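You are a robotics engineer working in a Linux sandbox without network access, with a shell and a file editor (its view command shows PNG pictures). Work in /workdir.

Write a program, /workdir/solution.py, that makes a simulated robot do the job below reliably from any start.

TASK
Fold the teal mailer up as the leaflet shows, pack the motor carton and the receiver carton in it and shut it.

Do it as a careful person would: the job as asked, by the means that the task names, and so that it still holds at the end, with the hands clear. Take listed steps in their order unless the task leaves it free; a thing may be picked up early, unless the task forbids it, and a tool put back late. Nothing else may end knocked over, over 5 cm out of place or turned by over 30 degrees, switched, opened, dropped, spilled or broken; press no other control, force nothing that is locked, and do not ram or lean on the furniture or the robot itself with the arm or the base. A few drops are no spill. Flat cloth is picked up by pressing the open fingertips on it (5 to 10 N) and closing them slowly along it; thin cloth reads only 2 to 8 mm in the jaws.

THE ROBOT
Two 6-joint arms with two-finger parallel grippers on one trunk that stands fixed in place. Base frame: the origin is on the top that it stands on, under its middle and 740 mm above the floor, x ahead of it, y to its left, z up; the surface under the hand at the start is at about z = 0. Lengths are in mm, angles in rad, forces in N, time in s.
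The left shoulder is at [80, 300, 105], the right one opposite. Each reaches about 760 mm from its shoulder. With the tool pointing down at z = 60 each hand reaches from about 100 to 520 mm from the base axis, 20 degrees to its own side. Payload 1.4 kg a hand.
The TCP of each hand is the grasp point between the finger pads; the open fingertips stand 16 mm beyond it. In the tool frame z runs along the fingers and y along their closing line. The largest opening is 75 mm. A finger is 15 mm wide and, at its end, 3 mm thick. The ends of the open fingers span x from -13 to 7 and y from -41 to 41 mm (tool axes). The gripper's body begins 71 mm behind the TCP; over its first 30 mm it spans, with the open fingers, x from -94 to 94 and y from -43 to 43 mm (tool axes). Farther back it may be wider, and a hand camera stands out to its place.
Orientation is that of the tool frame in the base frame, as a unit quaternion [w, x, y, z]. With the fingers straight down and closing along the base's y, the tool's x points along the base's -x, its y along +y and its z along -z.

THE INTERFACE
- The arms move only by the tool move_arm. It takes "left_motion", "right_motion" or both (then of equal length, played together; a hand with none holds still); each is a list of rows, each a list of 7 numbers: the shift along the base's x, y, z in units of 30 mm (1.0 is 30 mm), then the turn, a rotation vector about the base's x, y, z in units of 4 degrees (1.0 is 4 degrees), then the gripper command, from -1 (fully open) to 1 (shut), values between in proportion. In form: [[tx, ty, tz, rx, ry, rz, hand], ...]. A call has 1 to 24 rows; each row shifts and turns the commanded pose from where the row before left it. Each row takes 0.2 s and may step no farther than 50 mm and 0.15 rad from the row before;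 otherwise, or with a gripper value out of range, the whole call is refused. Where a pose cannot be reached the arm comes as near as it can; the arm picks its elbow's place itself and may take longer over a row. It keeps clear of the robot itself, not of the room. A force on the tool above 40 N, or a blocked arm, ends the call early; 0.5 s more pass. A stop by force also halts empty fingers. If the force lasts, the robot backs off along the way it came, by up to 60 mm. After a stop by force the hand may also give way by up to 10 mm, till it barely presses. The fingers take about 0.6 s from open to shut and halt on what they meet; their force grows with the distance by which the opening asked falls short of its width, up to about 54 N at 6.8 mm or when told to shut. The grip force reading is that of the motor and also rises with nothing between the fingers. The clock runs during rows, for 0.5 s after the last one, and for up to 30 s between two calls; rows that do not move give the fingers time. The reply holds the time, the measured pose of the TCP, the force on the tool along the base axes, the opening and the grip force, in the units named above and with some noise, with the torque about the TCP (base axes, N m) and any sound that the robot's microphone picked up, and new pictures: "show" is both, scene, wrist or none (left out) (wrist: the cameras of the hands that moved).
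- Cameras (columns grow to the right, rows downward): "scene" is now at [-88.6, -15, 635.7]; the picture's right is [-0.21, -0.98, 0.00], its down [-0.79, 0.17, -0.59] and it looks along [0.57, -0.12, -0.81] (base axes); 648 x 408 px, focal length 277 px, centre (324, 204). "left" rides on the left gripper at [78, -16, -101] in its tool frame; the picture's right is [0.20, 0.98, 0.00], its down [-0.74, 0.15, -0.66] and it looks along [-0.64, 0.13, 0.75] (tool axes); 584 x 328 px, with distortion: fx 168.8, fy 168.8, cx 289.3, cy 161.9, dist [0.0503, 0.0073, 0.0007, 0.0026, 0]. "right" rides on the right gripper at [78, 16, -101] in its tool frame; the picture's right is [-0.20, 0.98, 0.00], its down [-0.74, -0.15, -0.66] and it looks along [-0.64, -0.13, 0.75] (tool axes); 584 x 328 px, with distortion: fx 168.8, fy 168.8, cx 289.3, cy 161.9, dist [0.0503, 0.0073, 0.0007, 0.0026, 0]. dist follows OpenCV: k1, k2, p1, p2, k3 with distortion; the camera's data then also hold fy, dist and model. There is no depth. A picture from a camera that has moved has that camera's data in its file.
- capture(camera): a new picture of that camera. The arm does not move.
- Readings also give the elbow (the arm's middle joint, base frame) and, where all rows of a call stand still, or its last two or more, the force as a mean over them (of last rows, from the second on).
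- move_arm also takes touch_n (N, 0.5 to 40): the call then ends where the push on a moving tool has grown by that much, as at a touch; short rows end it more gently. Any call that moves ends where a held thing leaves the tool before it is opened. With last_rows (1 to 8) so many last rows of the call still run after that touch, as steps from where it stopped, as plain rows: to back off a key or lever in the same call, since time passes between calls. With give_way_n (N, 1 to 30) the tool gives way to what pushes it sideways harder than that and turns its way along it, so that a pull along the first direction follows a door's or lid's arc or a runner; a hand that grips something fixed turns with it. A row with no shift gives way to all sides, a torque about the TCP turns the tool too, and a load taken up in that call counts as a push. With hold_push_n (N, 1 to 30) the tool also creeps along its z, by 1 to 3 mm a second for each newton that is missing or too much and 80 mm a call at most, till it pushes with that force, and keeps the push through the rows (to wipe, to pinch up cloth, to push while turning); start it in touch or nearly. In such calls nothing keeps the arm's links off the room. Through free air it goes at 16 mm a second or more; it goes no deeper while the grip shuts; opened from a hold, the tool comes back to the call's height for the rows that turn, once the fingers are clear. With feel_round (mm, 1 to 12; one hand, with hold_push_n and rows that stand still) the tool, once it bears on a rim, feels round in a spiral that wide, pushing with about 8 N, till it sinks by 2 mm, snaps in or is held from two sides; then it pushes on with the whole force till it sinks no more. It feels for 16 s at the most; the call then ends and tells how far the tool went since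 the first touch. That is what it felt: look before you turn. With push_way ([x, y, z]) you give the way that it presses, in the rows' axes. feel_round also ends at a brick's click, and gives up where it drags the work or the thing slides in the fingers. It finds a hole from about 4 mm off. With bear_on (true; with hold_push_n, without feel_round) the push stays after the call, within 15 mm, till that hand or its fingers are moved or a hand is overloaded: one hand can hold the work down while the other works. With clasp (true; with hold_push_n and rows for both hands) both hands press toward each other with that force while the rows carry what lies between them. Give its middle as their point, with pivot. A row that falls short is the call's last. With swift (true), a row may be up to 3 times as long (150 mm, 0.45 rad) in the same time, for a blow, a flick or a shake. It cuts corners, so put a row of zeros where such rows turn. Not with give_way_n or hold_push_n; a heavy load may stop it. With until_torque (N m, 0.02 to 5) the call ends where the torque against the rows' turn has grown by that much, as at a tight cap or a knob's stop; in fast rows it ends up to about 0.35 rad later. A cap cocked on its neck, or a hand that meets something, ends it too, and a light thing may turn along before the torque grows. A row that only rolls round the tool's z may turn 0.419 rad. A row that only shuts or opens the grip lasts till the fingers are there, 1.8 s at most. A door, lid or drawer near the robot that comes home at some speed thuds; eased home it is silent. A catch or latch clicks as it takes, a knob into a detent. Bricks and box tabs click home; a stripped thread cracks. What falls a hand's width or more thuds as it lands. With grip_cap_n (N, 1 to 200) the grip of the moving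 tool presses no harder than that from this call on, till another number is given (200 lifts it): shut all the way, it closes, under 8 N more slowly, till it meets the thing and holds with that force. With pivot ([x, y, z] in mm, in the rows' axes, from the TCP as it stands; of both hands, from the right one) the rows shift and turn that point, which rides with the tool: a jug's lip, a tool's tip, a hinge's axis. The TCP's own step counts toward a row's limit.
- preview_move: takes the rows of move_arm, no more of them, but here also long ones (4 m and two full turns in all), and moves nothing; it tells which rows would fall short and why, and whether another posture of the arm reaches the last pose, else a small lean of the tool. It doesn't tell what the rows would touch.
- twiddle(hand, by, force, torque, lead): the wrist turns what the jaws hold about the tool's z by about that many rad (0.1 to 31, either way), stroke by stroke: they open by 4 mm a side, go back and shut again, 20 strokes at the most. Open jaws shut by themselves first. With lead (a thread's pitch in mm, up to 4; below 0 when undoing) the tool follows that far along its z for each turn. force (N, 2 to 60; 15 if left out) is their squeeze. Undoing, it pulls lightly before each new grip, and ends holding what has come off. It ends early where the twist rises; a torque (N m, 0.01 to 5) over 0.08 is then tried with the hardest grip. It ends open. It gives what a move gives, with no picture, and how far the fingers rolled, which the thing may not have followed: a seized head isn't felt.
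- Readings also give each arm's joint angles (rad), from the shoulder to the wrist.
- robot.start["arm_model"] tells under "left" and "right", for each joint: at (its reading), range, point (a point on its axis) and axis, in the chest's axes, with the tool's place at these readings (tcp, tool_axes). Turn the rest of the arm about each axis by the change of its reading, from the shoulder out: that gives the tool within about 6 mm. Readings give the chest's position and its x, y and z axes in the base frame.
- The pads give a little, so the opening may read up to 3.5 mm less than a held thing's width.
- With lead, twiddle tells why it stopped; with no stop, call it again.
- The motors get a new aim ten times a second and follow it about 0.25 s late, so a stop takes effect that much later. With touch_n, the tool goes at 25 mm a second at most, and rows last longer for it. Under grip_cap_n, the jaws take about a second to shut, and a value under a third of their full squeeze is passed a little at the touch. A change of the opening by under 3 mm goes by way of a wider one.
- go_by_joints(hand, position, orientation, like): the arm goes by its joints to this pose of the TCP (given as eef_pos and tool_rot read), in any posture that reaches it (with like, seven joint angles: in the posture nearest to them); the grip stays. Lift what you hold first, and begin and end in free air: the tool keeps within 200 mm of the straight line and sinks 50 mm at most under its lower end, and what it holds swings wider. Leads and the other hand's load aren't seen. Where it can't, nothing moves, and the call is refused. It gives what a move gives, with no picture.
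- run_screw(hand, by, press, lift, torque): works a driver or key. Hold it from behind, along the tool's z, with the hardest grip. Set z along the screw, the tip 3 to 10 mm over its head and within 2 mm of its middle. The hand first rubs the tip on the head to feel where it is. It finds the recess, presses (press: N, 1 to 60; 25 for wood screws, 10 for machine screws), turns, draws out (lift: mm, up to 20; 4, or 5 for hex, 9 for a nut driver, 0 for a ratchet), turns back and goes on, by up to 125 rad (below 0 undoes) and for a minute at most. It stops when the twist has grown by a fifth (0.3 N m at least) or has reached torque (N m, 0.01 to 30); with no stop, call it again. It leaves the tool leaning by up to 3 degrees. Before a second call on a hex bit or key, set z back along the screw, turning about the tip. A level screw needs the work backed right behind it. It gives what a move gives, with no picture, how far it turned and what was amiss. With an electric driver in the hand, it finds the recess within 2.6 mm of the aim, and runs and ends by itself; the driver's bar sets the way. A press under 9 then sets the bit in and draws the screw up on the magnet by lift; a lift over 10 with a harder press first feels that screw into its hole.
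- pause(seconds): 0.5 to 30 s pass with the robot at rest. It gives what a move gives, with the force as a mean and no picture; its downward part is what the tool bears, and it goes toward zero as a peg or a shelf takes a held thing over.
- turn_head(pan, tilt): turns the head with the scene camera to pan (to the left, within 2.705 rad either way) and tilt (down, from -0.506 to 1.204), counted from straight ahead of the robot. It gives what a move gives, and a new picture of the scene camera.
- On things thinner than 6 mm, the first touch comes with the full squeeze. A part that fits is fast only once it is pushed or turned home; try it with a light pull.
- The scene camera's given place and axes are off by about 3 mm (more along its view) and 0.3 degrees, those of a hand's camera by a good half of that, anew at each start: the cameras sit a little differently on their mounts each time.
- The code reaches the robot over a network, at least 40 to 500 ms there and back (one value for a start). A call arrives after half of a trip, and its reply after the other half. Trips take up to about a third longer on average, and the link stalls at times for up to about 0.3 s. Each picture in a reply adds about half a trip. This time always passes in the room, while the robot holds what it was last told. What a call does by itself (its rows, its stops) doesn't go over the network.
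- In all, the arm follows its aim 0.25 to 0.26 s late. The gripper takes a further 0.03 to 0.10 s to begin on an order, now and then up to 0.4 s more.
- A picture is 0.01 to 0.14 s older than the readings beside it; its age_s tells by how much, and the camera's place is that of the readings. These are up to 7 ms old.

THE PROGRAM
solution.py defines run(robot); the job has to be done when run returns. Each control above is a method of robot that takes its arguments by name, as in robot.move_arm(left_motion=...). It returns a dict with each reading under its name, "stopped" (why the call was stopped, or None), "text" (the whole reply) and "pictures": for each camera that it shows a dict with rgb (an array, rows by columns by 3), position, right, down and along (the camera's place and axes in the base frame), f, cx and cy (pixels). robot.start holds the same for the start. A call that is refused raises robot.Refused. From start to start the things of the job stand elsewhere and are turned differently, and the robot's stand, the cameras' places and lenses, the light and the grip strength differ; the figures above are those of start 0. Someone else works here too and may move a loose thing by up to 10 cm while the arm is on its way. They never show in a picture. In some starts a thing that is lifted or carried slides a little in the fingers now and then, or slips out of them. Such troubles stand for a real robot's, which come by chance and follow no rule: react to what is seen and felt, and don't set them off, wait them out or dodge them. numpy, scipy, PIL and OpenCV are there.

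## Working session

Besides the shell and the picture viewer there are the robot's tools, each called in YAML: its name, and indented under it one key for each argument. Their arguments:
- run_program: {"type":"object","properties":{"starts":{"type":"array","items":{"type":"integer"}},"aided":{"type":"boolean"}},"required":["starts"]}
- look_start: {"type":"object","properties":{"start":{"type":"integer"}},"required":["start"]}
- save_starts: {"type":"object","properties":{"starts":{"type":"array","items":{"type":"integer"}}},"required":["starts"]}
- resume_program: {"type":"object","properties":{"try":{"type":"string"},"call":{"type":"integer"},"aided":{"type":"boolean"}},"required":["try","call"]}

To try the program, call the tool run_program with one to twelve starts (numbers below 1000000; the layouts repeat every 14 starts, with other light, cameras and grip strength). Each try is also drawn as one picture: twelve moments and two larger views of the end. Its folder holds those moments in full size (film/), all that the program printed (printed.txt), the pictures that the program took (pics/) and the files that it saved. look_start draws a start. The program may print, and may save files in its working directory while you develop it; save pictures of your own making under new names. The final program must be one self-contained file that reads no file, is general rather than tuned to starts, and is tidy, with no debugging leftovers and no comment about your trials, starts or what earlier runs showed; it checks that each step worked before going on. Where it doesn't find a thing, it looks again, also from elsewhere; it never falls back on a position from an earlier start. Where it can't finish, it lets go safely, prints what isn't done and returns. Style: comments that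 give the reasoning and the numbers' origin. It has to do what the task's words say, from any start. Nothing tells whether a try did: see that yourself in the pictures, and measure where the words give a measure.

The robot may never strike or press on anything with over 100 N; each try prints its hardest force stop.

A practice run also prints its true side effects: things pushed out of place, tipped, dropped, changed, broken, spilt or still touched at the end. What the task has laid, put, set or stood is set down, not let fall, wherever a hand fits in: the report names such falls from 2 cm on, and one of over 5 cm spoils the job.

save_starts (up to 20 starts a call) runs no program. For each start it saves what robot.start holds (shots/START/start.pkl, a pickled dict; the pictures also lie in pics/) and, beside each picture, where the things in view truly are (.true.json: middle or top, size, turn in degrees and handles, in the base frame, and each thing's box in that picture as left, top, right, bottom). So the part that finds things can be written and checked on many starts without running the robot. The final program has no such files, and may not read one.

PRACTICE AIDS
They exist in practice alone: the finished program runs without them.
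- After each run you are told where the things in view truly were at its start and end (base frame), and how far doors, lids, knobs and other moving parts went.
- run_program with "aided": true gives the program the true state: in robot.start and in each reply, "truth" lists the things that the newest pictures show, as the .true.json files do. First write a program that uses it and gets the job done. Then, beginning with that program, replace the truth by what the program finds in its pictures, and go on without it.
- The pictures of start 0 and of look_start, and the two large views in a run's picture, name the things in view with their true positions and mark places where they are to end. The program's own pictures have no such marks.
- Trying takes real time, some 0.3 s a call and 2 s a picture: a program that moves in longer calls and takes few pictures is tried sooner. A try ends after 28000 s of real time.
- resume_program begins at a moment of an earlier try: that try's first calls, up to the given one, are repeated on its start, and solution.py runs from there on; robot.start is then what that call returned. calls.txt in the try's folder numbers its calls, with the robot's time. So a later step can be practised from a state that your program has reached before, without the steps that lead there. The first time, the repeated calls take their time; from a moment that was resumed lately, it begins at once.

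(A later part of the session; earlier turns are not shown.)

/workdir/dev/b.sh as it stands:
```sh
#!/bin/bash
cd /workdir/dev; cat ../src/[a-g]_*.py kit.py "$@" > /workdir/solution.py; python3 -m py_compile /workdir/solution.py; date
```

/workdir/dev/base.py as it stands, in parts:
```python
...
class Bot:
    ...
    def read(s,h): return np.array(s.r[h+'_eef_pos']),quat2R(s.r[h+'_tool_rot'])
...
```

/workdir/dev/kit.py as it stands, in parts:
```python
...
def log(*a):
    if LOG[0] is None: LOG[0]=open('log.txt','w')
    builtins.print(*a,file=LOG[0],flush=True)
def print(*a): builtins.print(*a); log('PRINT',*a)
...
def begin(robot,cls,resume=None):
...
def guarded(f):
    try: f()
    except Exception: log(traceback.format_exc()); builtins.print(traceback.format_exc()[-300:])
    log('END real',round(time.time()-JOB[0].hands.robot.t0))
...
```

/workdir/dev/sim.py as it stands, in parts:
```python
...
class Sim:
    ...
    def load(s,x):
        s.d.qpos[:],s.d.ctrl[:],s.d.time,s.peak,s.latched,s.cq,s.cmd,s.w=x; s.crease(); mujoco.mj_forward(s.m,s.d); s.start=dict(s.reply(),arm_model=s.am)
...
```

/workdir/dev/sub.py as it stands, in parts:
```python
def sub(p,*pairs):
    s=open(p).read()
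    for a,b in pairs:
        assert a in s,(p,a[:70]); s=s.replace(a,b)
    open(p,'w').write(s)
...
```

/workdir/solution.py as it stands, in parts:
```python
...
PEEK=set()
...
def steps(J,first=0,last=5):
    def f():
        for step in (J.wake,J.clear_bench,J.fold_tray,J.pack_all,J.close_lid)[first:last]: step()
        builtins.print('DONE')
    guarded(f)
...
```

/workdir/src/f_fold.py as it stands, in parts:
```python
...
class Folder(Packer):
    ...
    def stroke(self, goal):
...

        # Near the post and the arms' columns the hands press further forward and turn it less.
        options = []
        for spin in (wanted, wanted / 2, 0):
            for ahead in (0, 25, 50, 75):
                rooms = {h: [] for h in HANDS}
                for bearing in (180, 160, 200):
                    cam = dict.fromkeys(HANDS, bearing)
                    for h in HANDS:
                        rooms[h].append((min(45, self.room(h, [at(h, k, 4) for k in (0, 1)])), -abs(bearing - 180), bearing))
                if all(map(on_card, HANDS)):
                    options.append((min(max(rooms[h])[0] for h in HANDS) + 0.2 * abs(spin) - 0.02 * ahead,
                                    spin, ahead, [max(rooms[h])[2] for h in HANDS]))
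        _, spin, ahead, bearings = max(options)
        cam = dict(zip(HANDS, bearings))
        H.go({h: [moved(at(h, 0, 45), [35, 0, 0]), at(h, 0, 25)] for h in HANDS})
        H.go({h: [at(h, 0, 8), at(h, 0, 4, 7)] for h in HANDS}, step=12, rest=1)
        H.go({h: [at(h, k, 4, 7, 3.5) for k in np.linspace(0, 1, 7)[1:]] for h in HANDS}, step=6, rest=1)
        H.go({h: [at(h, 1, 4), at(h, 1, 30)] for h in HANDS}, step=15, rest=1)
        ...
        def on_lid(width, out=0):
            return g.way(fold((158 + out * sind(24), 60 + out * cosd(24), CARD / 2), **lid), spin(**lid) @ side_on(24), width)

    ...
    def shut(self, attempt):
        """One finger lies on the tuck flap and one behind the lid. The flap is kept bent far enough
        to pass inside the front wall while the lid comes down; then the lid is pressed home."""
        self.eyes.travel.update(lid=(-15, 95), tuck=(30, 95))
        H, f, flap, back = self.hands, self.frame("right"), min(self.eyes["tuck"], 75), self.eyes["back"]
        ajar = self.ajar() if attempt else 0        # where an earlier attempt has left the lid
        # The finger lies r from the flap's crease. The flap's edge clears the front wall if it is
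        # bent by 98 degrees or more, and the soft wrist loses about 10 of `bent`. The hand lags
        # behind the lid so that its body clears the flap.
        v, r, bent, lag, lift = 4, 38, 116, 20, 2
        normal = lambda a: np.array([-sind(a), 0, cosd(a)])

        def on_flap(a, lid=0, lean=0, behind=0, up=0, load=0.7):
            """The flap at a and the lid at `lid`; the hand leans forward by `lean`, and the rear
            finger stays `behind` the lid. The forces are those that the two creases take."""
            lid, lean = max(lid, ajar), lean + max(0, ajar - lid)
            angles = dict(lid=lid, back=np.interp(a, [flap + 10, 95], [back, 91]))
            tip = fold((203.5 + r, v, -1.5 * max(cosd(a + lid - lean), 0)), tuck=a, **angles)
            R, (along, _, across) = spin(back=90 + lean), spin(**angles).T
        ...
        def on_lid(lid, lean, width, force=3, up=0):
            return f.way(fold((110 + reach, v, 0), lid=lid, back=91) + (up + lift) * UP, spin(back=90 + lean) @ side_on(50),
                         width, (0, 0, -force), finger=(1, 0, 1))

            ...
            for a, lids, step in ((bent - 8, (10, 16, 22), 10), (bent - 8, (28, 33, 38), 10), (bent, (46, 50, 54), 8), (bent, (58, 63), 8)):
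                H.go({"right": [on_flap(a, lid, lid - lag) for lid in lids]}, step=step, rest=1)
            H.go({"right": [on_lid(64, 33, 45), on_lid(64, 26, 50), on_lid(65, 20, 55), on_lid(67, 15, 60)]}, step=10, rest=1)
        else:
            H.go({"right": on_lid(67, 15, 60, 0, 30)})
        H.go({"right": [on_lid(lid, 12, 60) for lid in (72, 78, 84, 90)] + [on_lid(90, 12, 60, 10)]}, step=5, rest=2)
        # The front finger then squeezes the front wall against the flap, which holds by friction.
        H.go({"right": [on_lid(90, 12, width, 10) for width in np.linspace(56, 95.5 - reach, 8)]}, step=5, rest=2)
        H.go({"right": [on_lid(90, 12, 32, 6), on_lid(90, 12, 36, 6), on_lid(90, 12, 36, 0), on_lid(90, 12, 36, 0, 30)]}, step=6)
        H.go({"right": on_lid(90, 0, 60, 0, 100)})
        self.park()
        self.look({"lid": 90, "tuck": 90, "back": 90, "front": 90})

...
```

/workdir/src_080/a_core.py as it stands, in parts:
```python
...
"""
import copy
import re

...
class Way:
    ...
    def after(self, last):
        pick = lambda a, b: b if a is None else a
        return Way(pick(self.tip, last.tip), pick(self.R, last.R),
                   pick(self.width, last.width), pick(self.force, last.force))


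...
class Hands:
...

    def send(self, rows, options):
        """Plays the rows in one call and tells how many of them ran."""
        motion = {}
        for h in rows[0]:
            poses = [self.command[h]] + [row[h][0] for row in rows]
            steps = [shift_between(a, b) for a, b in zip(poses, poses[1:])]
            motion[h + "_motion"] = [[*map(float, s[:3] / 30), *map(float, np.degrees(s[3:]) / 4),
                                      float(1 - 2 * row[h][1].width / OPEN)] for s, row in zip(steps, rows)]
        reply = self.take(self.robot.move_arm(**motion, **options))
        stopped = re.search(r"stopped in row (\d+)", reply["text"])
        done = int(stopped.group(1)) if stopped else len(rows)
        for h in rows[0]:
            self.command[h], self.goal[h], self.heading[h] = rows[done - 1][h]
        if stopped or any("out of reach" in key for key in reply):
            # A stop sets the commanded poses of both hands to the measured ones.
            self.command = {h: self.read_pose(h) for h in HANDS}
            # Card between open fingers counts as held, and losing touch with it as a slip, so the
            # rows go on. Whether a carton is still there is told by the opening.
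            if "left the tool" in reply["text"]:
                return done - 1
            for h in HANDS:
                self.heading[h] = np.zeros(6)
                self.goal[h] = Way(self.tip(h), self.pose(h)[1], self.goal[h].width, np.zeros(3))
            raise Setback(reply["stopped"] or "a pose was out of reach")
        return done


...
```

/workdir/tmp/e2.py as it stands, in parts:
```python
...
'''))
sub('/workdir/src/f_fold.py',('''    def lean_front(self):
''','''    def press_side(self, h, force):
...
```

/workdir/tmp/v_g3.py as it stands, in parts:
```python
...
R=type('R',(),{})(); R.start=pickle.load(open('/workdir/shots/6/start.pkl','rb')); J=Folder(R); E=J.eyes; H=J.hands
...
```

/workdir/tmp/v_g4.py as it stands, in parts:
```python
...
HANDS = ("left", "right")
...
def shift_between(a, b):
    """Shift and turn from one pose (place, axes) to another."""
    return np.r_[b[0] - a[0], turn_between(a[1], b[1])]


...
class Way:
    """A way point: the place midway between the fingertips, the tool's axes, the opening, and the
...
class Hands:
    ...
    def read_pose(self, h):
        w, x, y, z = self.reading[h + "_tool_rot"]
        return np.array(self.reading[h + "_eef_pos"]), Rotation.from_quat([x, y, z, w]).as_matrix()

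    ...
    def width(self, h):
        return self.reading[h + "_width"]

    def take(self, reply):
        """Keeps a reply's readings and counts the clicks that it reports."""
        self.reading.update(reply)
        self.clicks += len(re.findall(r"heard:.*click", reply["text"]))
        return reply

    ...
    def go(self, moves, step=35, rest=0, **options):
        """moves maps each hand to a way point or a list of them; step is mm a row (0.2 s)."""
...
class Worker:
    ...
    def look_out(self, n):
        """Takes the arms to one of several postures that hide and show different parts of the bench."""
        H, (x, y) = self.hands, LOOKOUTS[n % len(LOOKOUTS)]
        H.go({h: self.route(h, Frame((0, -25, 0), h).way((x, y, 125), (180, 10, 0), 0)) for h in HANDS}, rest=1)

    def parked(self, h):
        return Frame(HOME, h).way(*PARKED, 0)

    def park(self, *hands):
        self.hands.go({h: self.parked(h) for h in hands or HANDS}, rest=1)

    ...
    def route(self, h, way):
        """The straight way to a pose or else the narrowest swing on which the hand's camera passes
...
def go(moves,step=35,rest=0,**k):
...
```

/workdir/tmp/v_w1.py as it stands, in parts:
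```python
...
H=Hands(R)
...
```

```bash
cd /workdir; python3 - <<'E'
import pickle,glob,re,numpy as np
np.set_printoptions(precision=1,suppress=True,linewidth=200)
for d in sorted(glob.glob('runs/073_*')):
    ev=[(int(m[1]),'STOP'+m[2][0]) for m in re.finditer(r'#(\d+) TEXT.*stopped in row \d+ \((\w+)',open(d+'/log.txt').read())]
    P={'left':[],'right':[]}
    for p in sorted(glob.glob(d+'/look*.pkl')):
        L=pickle.load(open(p,'rb')); n=L['n']
        if n<30: continue
        for h,s in(('left',1),('right',-1)):
            x=np.array(L['r'][h+'_eef_pos'])
            if L['r'][h+'_width']<1 and np.linalg.norm(x-[212,-20+s*243,124])<28: P[h].append((n,x))
    print(d[-3:],ev)
    for h in P:
        first=min([n for n,_ in ev],default=999); base=np.median([x for n,x in P[h] if n<first],0); cuts=[0]+[n for n,_ in ev]+[999]
        out=[]
        for a,b in zip(cuts,cuts[1:]):
            X=[x-base for n,x in P[h] if a<n<b]
            if X: out.append(f'{a}: {np.median(X,0)}±{np.abs(X-np.median(X,0)).mean():.1f}({len(X)})')
        print('   ',h[0],'  '.join(out))
E
```

```text
114 [(184, 'STOPl'), (185, 'STOPl'), (338, 'STOPr')]
    l 0: [0. 0. 0.]±1.0(23)  185: [-1.9  0.1  0.3]±0.7(35)  338: [0.2 1.  2.3]±0.3(15)
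    r 0: [0. 0. 0.]±0.9(22)  185: [-0.1 -3.6  0.2]±0.7(36)  338: [1.3 1.  1.2]±0.3(8)
115 []
    l 0: [0. 0. 0.]±0.6(72)
    r 0: [-0.  0.  0.]±0.6(64)
116 [(196, 'STOPr'), (329, 'STOPr')]
    l 0: [0. 0. 0.]±0.8(27)  196: [-1.   3.2 -3.1]±0.5(33)  329: [ 0.2  0.5 -1.8]±0.3(15)
    r 0: [0. 0. 0.]±0.9(25)  196: [ 0.9  2.5 -0.1]±0.7(36)  329: [-1.5  1.  -0.3]±0.4(8)
117 [(178, 'STOPl'), (311, 'STOPl')]
    l 0: [0. 0. 0.]±0.8(22)  178: [-1.1 -2.  -0.6]±0.6(29)  311: [-1.5  0.4 -1.5]±0.3(20)
    r 0: [0. 0. 0.]±0.8(20)  178: [-1.8 -2.1 -2.1]±0.7(32)  311: [ 0.1  0.1 -1.6]±0.6(13)
118 [(298, 'STOPl')]
    l 0: [0. 0. 0.]±0.7(52)  298: [-1.  -1.8  0.5]±0.3(20)
    r 0: [0. 0. 0.]±1.0(51)  298: [-1.4 -2.2 -0.1]±0.6(13)
119 [(187, 'STOPl'), (188, 'STOPl')]
    l 0: [0. 0. 0.]±0.6(24)  188: [-0.4 -2.2  0.5]±0.4(50)
    r 0: [0. 0. 0.]±0.6(23)  188: [-2.1 -2.5  0.2]±0.5(47)
120 []
    l 0: [0. 0. 0.]±0.5(73)
    r 0: [0. 0. 0.]±0.8(66)
121 []
    l 0: [0. 0. 0.]±0.7(75)
    r 0: [0. 0. 0.]±0.7(69)
122 [(206, 'STOPr')]
    l 0: [0. 0. 0.]±0.7(27)  206: [ 0.1  1.2 -2.4]±0.7(45)
    r 0: [0. 0. 0.]±0.9(25)  206: [-0.3 -1.  -1.1]±0.8(39)
123 []
    l 0: [0. 0. 0.]±0.9(72)
    r 0: [0. 0. 0.]±0.8(64)
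124 [(172, 'STOPl'), (231, 'STOPr'), (235, 'STOPr'), (241, 'STOPr'), (258, 'STOPr')]
    l 0: [0. 0. 0.]±1.0(22)  172: [-1.3 -0.5 -0.6]±0.1(5)
    r 0: [-0.  0.  0.]±1.1(20)  172: [-0.6 -4.8 -0.6]±0.4(7)  241: [-1.8 -2.3 -3.1]±0.0(2)  258: [ 1.1 -3.2  1.2]±0.0(2)
125 [(174, 'STOPl'), (340, 'STOPl')]
    l 0: [0. 0. 0.]±0.7(22)  174: [ 1.5 -0.5 -0.9]±0.6(41)  340: [ 0.8 -0.1  1.3]±0.3(20)
    r 0: [0. 0. 0.]±0.7(20)  174: [-1.1 -1.8 -2.2]±0.5(40)  340: [ 1.  -1.8 -2. ]±0.6(13)
```

```bash
cd /workdir; cat > dev/r2.py <<'E'
def run(robot):
    J=begin(robot,Folder); H=J.hands; R=H.robot
    def show(tag): log(tag,round(H.reading['t'],1),*[shift_between(H.command[h],H.read_pose(h))*[1,1,1,57,57,57] for h in HANDS],H.width('left'),H.width('right'))
    def cycle(tag): J.look_out(0); J.park(); show(tag)
    def gbj(h):
        p,Rm=H.command[h]; x,y,z,w=Rotation.from_matrix(Rm).as_quat()
        r=H.take(R.go_by_joints(hand=h,position=[*map(float,p)],orientation=[*map(float,(w,x,y,z))],like=list(H.reading[h+'_joint angles']))); show('gbj '+h); log(sorted(r))
    def f():
        show('start'); H.go({h: J.route(h, J.parked(h)) for h in HANDS})
        cycle('a'); cycle('b'); gbj('left'); cycle('c'); gbj('right'); cycle('d'); gbj('left'); gbj('right'); cycle('e')
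        H.command={h:(H.command[h][0]+[3,-4,2],H.command[h][1]) for h in HANDS}; cycle('offset'); gbj('left'); cycle('f'); gbj('right'); cycle('g')
        H.go({'left':Way(width=40)},rest=3); gbj('left'); gbj('right'); cycle('h')
    guarded(f)
E
dev/b.sh r2.py
```

```text
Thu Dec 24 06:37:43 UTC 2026
```

run_program:
  starts: [119,120]
  aided: true

```text
start 119: the program ran to its end; ended at 50 s after 28 calls; force stops 0; side effects: none; picture: runs/082_start119/film.png
truly, at the start (base frame, mm): teal mailer middle [168.0, -59.0, 2.0], turned 61.0 degrees; motor carton middle [264.0, -241.0, 10.0], turned -136.0 degrees; teal mailer inside top [164.0, -58.0, 3.0], turned 61.0 degrees; receiver carton middle [101.0, 179.0, 9.0], turned 1.0 degrees; teal mailer right inner wall middle [255.0, 99.0, 2.0], turned to -0.0 degrees (shut 90.0, open 0.0); teal mailer left front ear middle [187.0, -186.0, 2.0], turned to -0.0 degrees (shut 90.0, open 0.0); teal mailer front wall middle [237.0, -98.0, 2.0], turned to 0.0 degrees (shut 90.0, open 0.0); teal mailer right wall top middle [239.0, 70.0, 2.0], turned to -0.0 degrees (shut 90.0, open 0.0); teal mailer right outer wall middle [223.0, 40.0, 2.0], turned to -0.0 degrees (shut 90.0, open 0.0); teal mailer right front ear middle [285.0, -8.0, 2.0], turned to -0.0 degrees (shut 90.0, open 0.0); teal mailer left outer wall middle [113.0, -159.0, 2.0], turned to -0.0 degrees (shut 90.0, open 0.0); teal mailer left wall top middle [96.0, -189.0, 2.0], turned to -0.0 degrees (shut 90.0, open 0.0); new propeller middle [242.0, -585.0, 17.0], turned 90.0 degrees; teal mailer left inner wall middle [80.0, -218.0, 2.0], turned to -0.0 degrees (shut 90.0, open 0.0); propeller block middle [242.0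, -585.0, 9.0], turned 90.0 degrees; teal mailer right back ear middle [148.0, 67.0, 2.0], turned to 0.0 degrees (shut 90.0, open 0.0)
truly, at the end (base frame, mm): teal mailer middle [168.0, -59.0, 2.0], turned 61.0 degrees; motor carton middle [264.0, -241.0, 10.0], turned -136.0 degrees; teal mailer inside top [164.0, -58.0, 3.0], turned 61.0 degrees; receiver carton middle [101.0, 179.0, 9.0], turned 1.0 degrees; teal mailer left front ear middle [187.0, -186.0, 2.0], turned to -0.0 degrees (shut 90.0, open 0.0); teal mailer right inner wall middle [255.0, 99.0, 2.0], turned to -0.0 degrees (shut 90.0, open 0.0); teal mailer left wall top middle [96.0, -189.0, 2.0], turned to -0.0 degrees (shut 90.0, open 0.0); teal mailer left inner wall middle [80.0, -218.0, 2.0], turned to -0.0 degrees (shut 90.0, open 0.0); teal mailer left outer wall middle [113.0, -159.0, 2.0], turned to -0.0 degrees (shut 90.0, open 0.0); teal mailer right wall top middle [239.0, 70.0, 2.0], turned to -0.0 degrees (shut 90.0, open 0.0); teal mailer front wall middle [237.0, -98.0, 2.0], turned to 0.0 degrees (shut 90.0, open 0.0); teal mailer right back ear middle [148.0, 67.0, 2.0], turned to 0.0 degrees (shut 90.0, open 0.0); teal mailer right outer wall middle [223.0, 40.0, 2.0], turned to -0.0 degrees (shut 90.0, open 0.0); teal mailer right lid wing middle [75.0, 99.0, 2.0], turned to 0.0 degrees (shut 90.0, open 0.0); teal mailer left back ear middle [50.0, -111.0, 2.0], turned to 0.0 degrees (shut 90.0, open 0.0); teal mailer right front ear middle [285.0, -8.0, 2.0], turned to -0.0 degrees (shut 90.0, open 0.0)
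truly, parts that move: teal mailer right inner wall turns from 90 (shut) to 0 (open) degrees: -0 at the start, -0 to -0 on the way, -0 at the end; teal mailer left front ear turns from 90 (shut) to 0 (open) degrees: -0 at the start, -0 to -0 on the way, -0 at the end; teal mailer front wall turns from 90 (shut) to 0 (open) degrees: 0 at the start, 0 to 0 on the way, 0 at the end; teal mailer right wall top turns from 90 (shut) to 0 (open) degrees: -0 at the start, -0 to -0 on the way, -0 at the end; teal mailer right outer wall turns from 90 (shut) to 0 (open) degrees: -0 at the start, -0 to -0 on the way, -0 at the end; teal mailer right front ear turns from 90 (shut) to 0 (open) degrees: -0 at the start, -0 to -0 on the way, -0 at the end; teal mailer left outer wall turns from 90 (shut) to 0 (open) degrees: -0 at the start, -0 to -0 on the way, -0 at the end; teal mailer left wall top turns from 90 (shut) to 0 (open) degrees: -0 at the start, -0 to -0 on the way, -0 at the end

start 120: the program ran to its end; ended at 50 s after 28 calls; force stops 0; side effects: none; picture: runs/082_start120/film.png
truly, at the start (base frame, mm): teal mailer middle [206.0, -107.0, 2.0], turned 95.0 degrees; motor carton middle [228.0, -418.0, 10.0], turned 145.0 degrees; teal mailer inside top [202.0, -108.0, 3.0], turned 95.0 degrees; receiver carton middle [1.0, 131.0, 9.0], turned 98.0 degrees; new propeller middle [192.0, -635.0, 17.0], turned 90.0 degrees; propeller block middle [192.0, -635.0, 9.0], turned 90.0 degrees; scrap tray middle [52.0, -620.0, 11.0], turned 90.0 degrees; wire guard middle [87.0, -850.0, 93.0], turned 90.0 degrees; cracked propeller middle [87.0, -850.0, 67.0], turned 90.0 degrees; teal mailer right inner wall middle [190.0, 73.0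, 2.0], turned to -0.0 degrees (shut 90.0, open 0.0); teal mailer right front ear middle [275.0, 0.0, 2.0], turned to -0.0 degrees (shut 90.0, open 0.0); teal mailer right wall top middle [193.0, 40.0, 2.0], turned to -0.0 degrees (shut 90.0, open 0.0); teal mailer left inner wall middle [222.0, -287.0, 2.0], turned to -0.0 degrees (shut 90.0, open 0.0); teal mailer right outer wall middle [196.0, 6.0, 2.0], turned to -0.0 degrees (shut 90.0, open 0.0); teal mailer left wall top middle [219.0, -255.0, 2.0], turned to -0.0 degrees (shut 90.0, open 0.0); teal mailer left outer wall middle [216.0, -221.0, 2.0], turned to -0.0 degrees (shut 90.0, open 0.0)
truly, at the end (base frame, mm): teal mailer middle [206.0, -107.0, 2.0], turned 95.0 degrees; motor carton middle [228.0, -418.0, 10.0], turned 145.0 degrees; teal mailer inside top [202.0, -108.0, 3.0], turned 95.0 degrees; receiver carton middle [1.0, 131.0, 9.0], turned 98.0 degrees; teal mailer left wall top middle [219.0, -255.0, 2.0], turned to -0.0 degrees (shut 90.0, open 0.0); teal mailer left inner wall middle [222.0, -287.0, 2.0], turned to -0.0 degrees (shut 90.0, open 0.0); teal mailer left outer wall middle [216.0, -221.0, 2.0], turned to -0.0 degrees (shut 90.0, open 0.0); teal mailer left back ear middle [137.0, -215.0, 2.0], turned to 0.0 degrees (shut 90.0, open 0.0); teal mailer left front ear middle [293.0, -201.0, 2.0], turned to -0.0 degrees (shut 90.0, open 0.0); teal mailer right inner wall middle [190.0, 73.0, 2.0], turned to -0.0 degrees (shut 90.0, open 0.0); teal mailer left lid wing middle [58.0, -215.0, 2.0], turned to 0.0 degrees (shut 90.0, open 0.0); teal mailer back wall middle [127.0, -114.0, 2.0], turned to -0.0 degrees (shut 90.0, open 0.0); teal mailer front wall middle [285.0, -100.0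, 2.0], turned to 0.0 degrees (shut 90.0, open 0.0); teal mailer right wall top middle [193.0, 40.0, 2.0], turned to -0.0 degrees (shut 90.0, open 0.0); teal mailer right outer wall middle [196.0, 6.0, 2.0], turned to -0.0 degrees (shut 90.0, open 0.0); teal mailer lid middle [49.0, -121.0, 2.0], turned to -0.0 degrees (shut 90.0, open 0.0)
truly, parts that move: teal mailer right inner wall turns from 90 (shut) to 0 (open) degrees: -0 at the start, -0 to -0 on the way, -0 at the end; teal mailer right front ear turns from 90 (shut) to 0 (open) degrees: -0 at the start, -0 to -0 on the way, -0 at the end; teal mailer right wall top turns from 90 (shut) to 0 (open) degrees: -0 at the start, -0 to -0 on the way, -0 at the end; teal mailer left inner wall turns from 90 (shut) to 0 (open) degrees: -0 at the start, -0 to -0 on the way, -0 at the end; teal mailer right outer wall turns from 90 (shut) to 0 (open) degrees: -0 at the start, -0 to -0 on the way, -0 at the end; teal mailer left wall top turns from 90 (shut) to 0 (open) degrees: -0 at the start, -0 to -0 on the way, -0 at the end; teal mailer left outer wall turns from 90 (shut) to 0 (open) degrees: -0 at the start, -0 to -0 on the way, -0 at the end; teal mailer left back ear turns from 90 (shut) to 0 (open) degrees: 0 at the start, 0 to 0 on the way, 0 at the end
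```

```bash
cd /workdir; cat src/[a-g]_*.py > /dev/null; for s in 119 120; do grep -v "^\['" runs/082_start$s/log.txt | cut -c1-220; done; grep -m1 "^\['" runs/082_start119/log.txt
```

```text
start 0.0 [0. 0. 0. 0. 0. 0.] [0. 0. 0. 0. 0. 0.] 75.0 75.0
a 6.6 [-0.7  0.3  3.   0.7 -0.1  0.3] [-0.6 -0.7  2.5 -0.6 -0.2 -0.1] 0.0 0.0
b 10.9 [-0.2  0.7  2.4  0.4 -0.1  0. ] [-0.7 -0.3  2.7 -0.4 -0.1 -0.3] 0.0 0.0
gbj left 11.7 [-0.3  0.7  2.4  0.4 -0.1  0. ] [-0.7 -0.3  2.7 -0.3 -0.1 -0.3] 0.0 0.0
c 16.1 [-0.4  0.7  1.7  0.5 -0.2  0.2] [-0.9 -0.3  2.8 -0.6  0.  -0.2] 0.0 0.0
gbj right 16.9 [-0.5  0.7  1.6  0.5 -0.2  0.2] [-0.9 -0.2  2.8 -0.6  0.  -0.2] 0.0 0.0
d 21.2 [-0.7  1.3  2.8  0.5 -0.2  0. ] [-1.  -0.6  2.8 -0.5  0.1 -0.1] 0.0 0.0
gbj left 22.0 [-0.2  0.9  2.5  0.5 -0.3  0.1] [-1.  -0.6  2.7 -0.3  0.1  0.1] 0.0 0.0
gbj right 22.8 [-0.3  0.9  2.4  0.5 -0.3  0.1] [-1.  -0.6  2.7 -0.3  0.1  0.1] 0.0 0.0
e 27.1 [-0.5  0.7  2.9  0.3 -0.4  0.1] [-1.5 -0.6  2.2 -0.6  0.2 -0.2] 0.0 0.0
offset 31.4 [-3.6  4.2  0.7  0.4 -0.2  0. ] [-4.2  4.   1.  -0.8  0.  -0.3] 0.0 0.0
gbj left 32.3 [-2.6  3.1 -0.5  0.4  0.2 -0.1] [-4.   4.   0.8 -0.8  0.  -0.3] 0.0 0.0
f 36.5 [-0.5  1.1  2.2  0.4 -0.1  0. ] [-3.5  3.7  0.6 -0.7  0.  -0.3] 0.0 0.0
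gbj right 37.4 [-0.6  1.1  2.1  0.5 -0.1  0.1] [-2.9 -0.2 -1.  -0.6  0.4 -0.2] 0.0 0.0
g 41.7 [-0.   0.5  3.7  0.4 -0.3  0.2] [-0.6 -0.2  2.7 -0.6 -0.1 -0.2] 0.0 0.0
gbj left 44.4 [-0.7  0.2  2.2  0.3 -0.1  0.2] [-0.6 -0.1  2.5 -0.6 -0.1 -0.2] 40.0 0.0
gbj right 45.2 [-0.4  0.7  2.2  0.4 -0.2  0.2] [-0.6 -0.1  2.5 -0.6 -0.1 -0.2] 40.0 0.0
h 49.6 [-0.3  0.7  2.9  0.6  0.   0.2] [-0.7 -0.5  2.7 -0.4 -0.3 -0.1] 0.0 0.0
END real 53
start 0.0 [0. 0. 0. 0. 0. 0.] [0. 0. 0. 0. 0. 0.] 75.0 75.0
a 8.1 [-0.3  0.4  3.7  0.5 -0.   0.4] [-0.2 -0.2  2.5 -0.6 -0.2 -0.3] 0.0 0.0
b 12.3 [-1.1  0.7  2.3  0.3 -0.2  0.3] [ 0.  -0.5  2.1 -0.5 -0.2 -0.1] 0.0 0.0
gbj left 13.1 [-1.4  0.7  2.1  0.3 -0.1  0.3] [-0.2 -0.5  2.  -0.5 -0.1 -0.1] 0.0 0.0
c 17.4 [-1.6  1.   2.3  0.5 -0.2  0.3] [-1.6 -1.3  1.8 -0.8 -0.  -0.2] 0.0 0.0
gbj right 18.4 [-1.6  1.   2.3  0.5 -0.2  0.3] [-1.4 -1.1  1.7 -0.8 -0.1 -0.1] 0.0 0.0
d 22.6 [-1.5  1.1  3.1  0.7 -0.3  0.3] [-1.3 -0.6  1.8 -0.7  0.  -0.1] 0.0 0.0
gbj left 23.4 [-1.5  1.1  3.1  0.7 -0.3  0.3] [-1.1 -0.6  1.7 -0.7  0.  -0.2] 0.0 0.0
gbj right 24.2 [-1.6  1.2  3.   0.7 -0.3  0.3] [-1.2 -0.6  1.7 -0.7  0.  -0.2] 0.0 0.0
e 28.4 [-1.3  0.8  3.7  0.7 -0.2  0.4] [-1.1 -0.2  2.6 -0.4 -0.1 -0.1] 0.0 0.0
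offset 32.6 [-4.1  4.3  0.4  0.6 -0.2  0.3] [-3.6  3.9  0.2 -0.6 -0.1 -0.2] 0.0 0.0
gbj left 33.4 [-3.5  3.1 -1.2  0.7  0.5  0.1] [-3.6  3.9  0.2 -0.6 -0.1 -0.2] 0.0 0.0
f 37.6 [-0.9  1.2  1.6  0.4 -0.1  0.1] [-3.1  4.4 -0.2 -0.8  0.  -0.3] 0.0 0.0
gbj right 38.4 [-0.9  1.2  1.5  0.4 -0.1  0.1] [-2.1 -0.6 -1.5 -0.7  0.2 -0.4] 0.0 0.0
g 42.7 [-0.3  0.5  2.4  0.2 -0.3  0. ] [-0.5  0.4  2.7 -0.6  0.2 -0.4] 0.0 0.0
gbj left 45.2 [-0.4  0.5  2.2  0.3 -0.2  0. ] [-0.5  0.3  2.6 -0.6  0.2 -0.4] 40.0 0.0
gbj right 46.0 [-0.4  0.5  2.1  0.3 -0.2  0. ] [-0.3 -1.2  2.6 -0.7  0.1 -0.4] 40.0 0.0
h 50.3 [-1.5  0.3  3.3  0.7 -0.2  0.3] [ 0.5  0.   2.7 -0.6 -0.1 -0.1] 0.0 0.0
END real 54
['chest axes', 'chest position', 'head pan, tilt', 'left_contact_force', 'left_eef_pos', 'left_elbow', 'left_grip_force', 'left_joint angles', 'left_moment', 'left_tool_rot', 'left_width', 'pictures', 'right_contact_force', 'right_eef_pos', 'right_elbow', 'right_grip_force', 'right_joint angles', 'right_moment', 'right_tool_rot', 'right_width', 'stopped', 't', 'text', 'truth']
```

```bash
cd /workdir; cat > tmp/e3.py <<'E'
import sys; sys.path.insert(0,'/workdir/dev')
from sub import *
sub('/workdir/src/a_core.py',('''            # A stop sets the commanded poses of both hands to the measured ones.
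            self.command = {h: self.read_pose(h) for h in HANDS}
''','''            for h in HANDS:
                self.anchor(h)
'''),('''    def send(self, rows, options):
''','''    def anchor(self, h):
        """A stop sets both commanded poses to those of that moment, from which the arms then relax
        by millimetres. Rows are relative, so that error would stay in all later moves. Sending the
        hand to the very pose that it has moves nothing and makes its command known again."""
        self.command[h], now = self.read_pose(h), self.reading
        with contextlib.suppress(self.robot.Refused):
            self.take(self.robot.go_by_joints(hand=h, position=list(now[h + "_eef_pos"]), orientation=list(now[h + "_tool_rot"]),
                                              like=list(now[h + "_joint angles"])))

    def send(self, rows, options):
'''),('import copy\n','import contextlib\nimport copy\n'))
sub('/workdir/src/f_fold.py',('''        v, r, bent, lag, lift = 4, 38, 116, 20, 2
''','''        v, r, bent, lag, lift = 4, 26 if attempt else 38, 116, 20, 2
'''),('''        H.go({"right": [on_lid(90, 12, 32, 6), on_lid(90, 12, 36, 6), on_lid(90, 12, 36, 0), on_lid(90, 12, 36, 0, 30)]}, step=6)
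''','''        H.go({"right": [on_lid(90, 12, 96.5 - reach, 6)] + [on_lid(90, 12, 100.5 - reach, *eased) for eased in ((6, 0), (0, 0), (0, 30))]}, step=6)
'''))
E
python3 tmp/e3.py; python3 -c "
import pickle; s=pickle.load(open('shots/6/start.pkl','rb')); print(type(s['left_eef_pos']),type(s['left_eef_pos'][0]),s['left_tool_rot'],s['left_joint angles'])
L=pickle.load(open('runs/081_start119/look314.pkl','rb'))['r']; print(type(L['left_eef_pos']),L['left_eef_pos'],L['left_tool_rot'])"
cat > dev/r3.py <<'E'
def anch(s,r,h): log('   anchor',h,s.robot.n,shift_between(s.command[h],s.read_pose(h))*[1,1,1,57,57,57],s.width(h))
after(Hands,'anchor',anch)
def run(robot):
    J=begin(robot,Folder); PEEK.update(('reopen','shut','seat','draw_in')); steps(J)
E
dev/b.sh r3.py; sed -i 's/= 4, 26 if attempt else 38, 116, 20, 2/= 4, (38, 26, 20)[attempt], (116 if attempt else 92), 20, 2/' solution.py; grep -n 'else 92' solution.py; python3 -m py_compile solution.py
```

```text
<class 'list'> <class 'float'> [-0.008, -0.001, 1.0, -0.006] [0.01, 0.44, 0.0, 1.326, 1.391, 1.559, 0.012]
<class 'list'> [213.4, 221.6, 124.7] [-0.003, 0.222, 0.957, -0.189]
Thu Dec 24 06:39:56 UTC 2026
1675:        v, r, bent, lag, lift = 4, (38, 26, 20)[attempt], (116 if attempt else 92), 20, 2
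```

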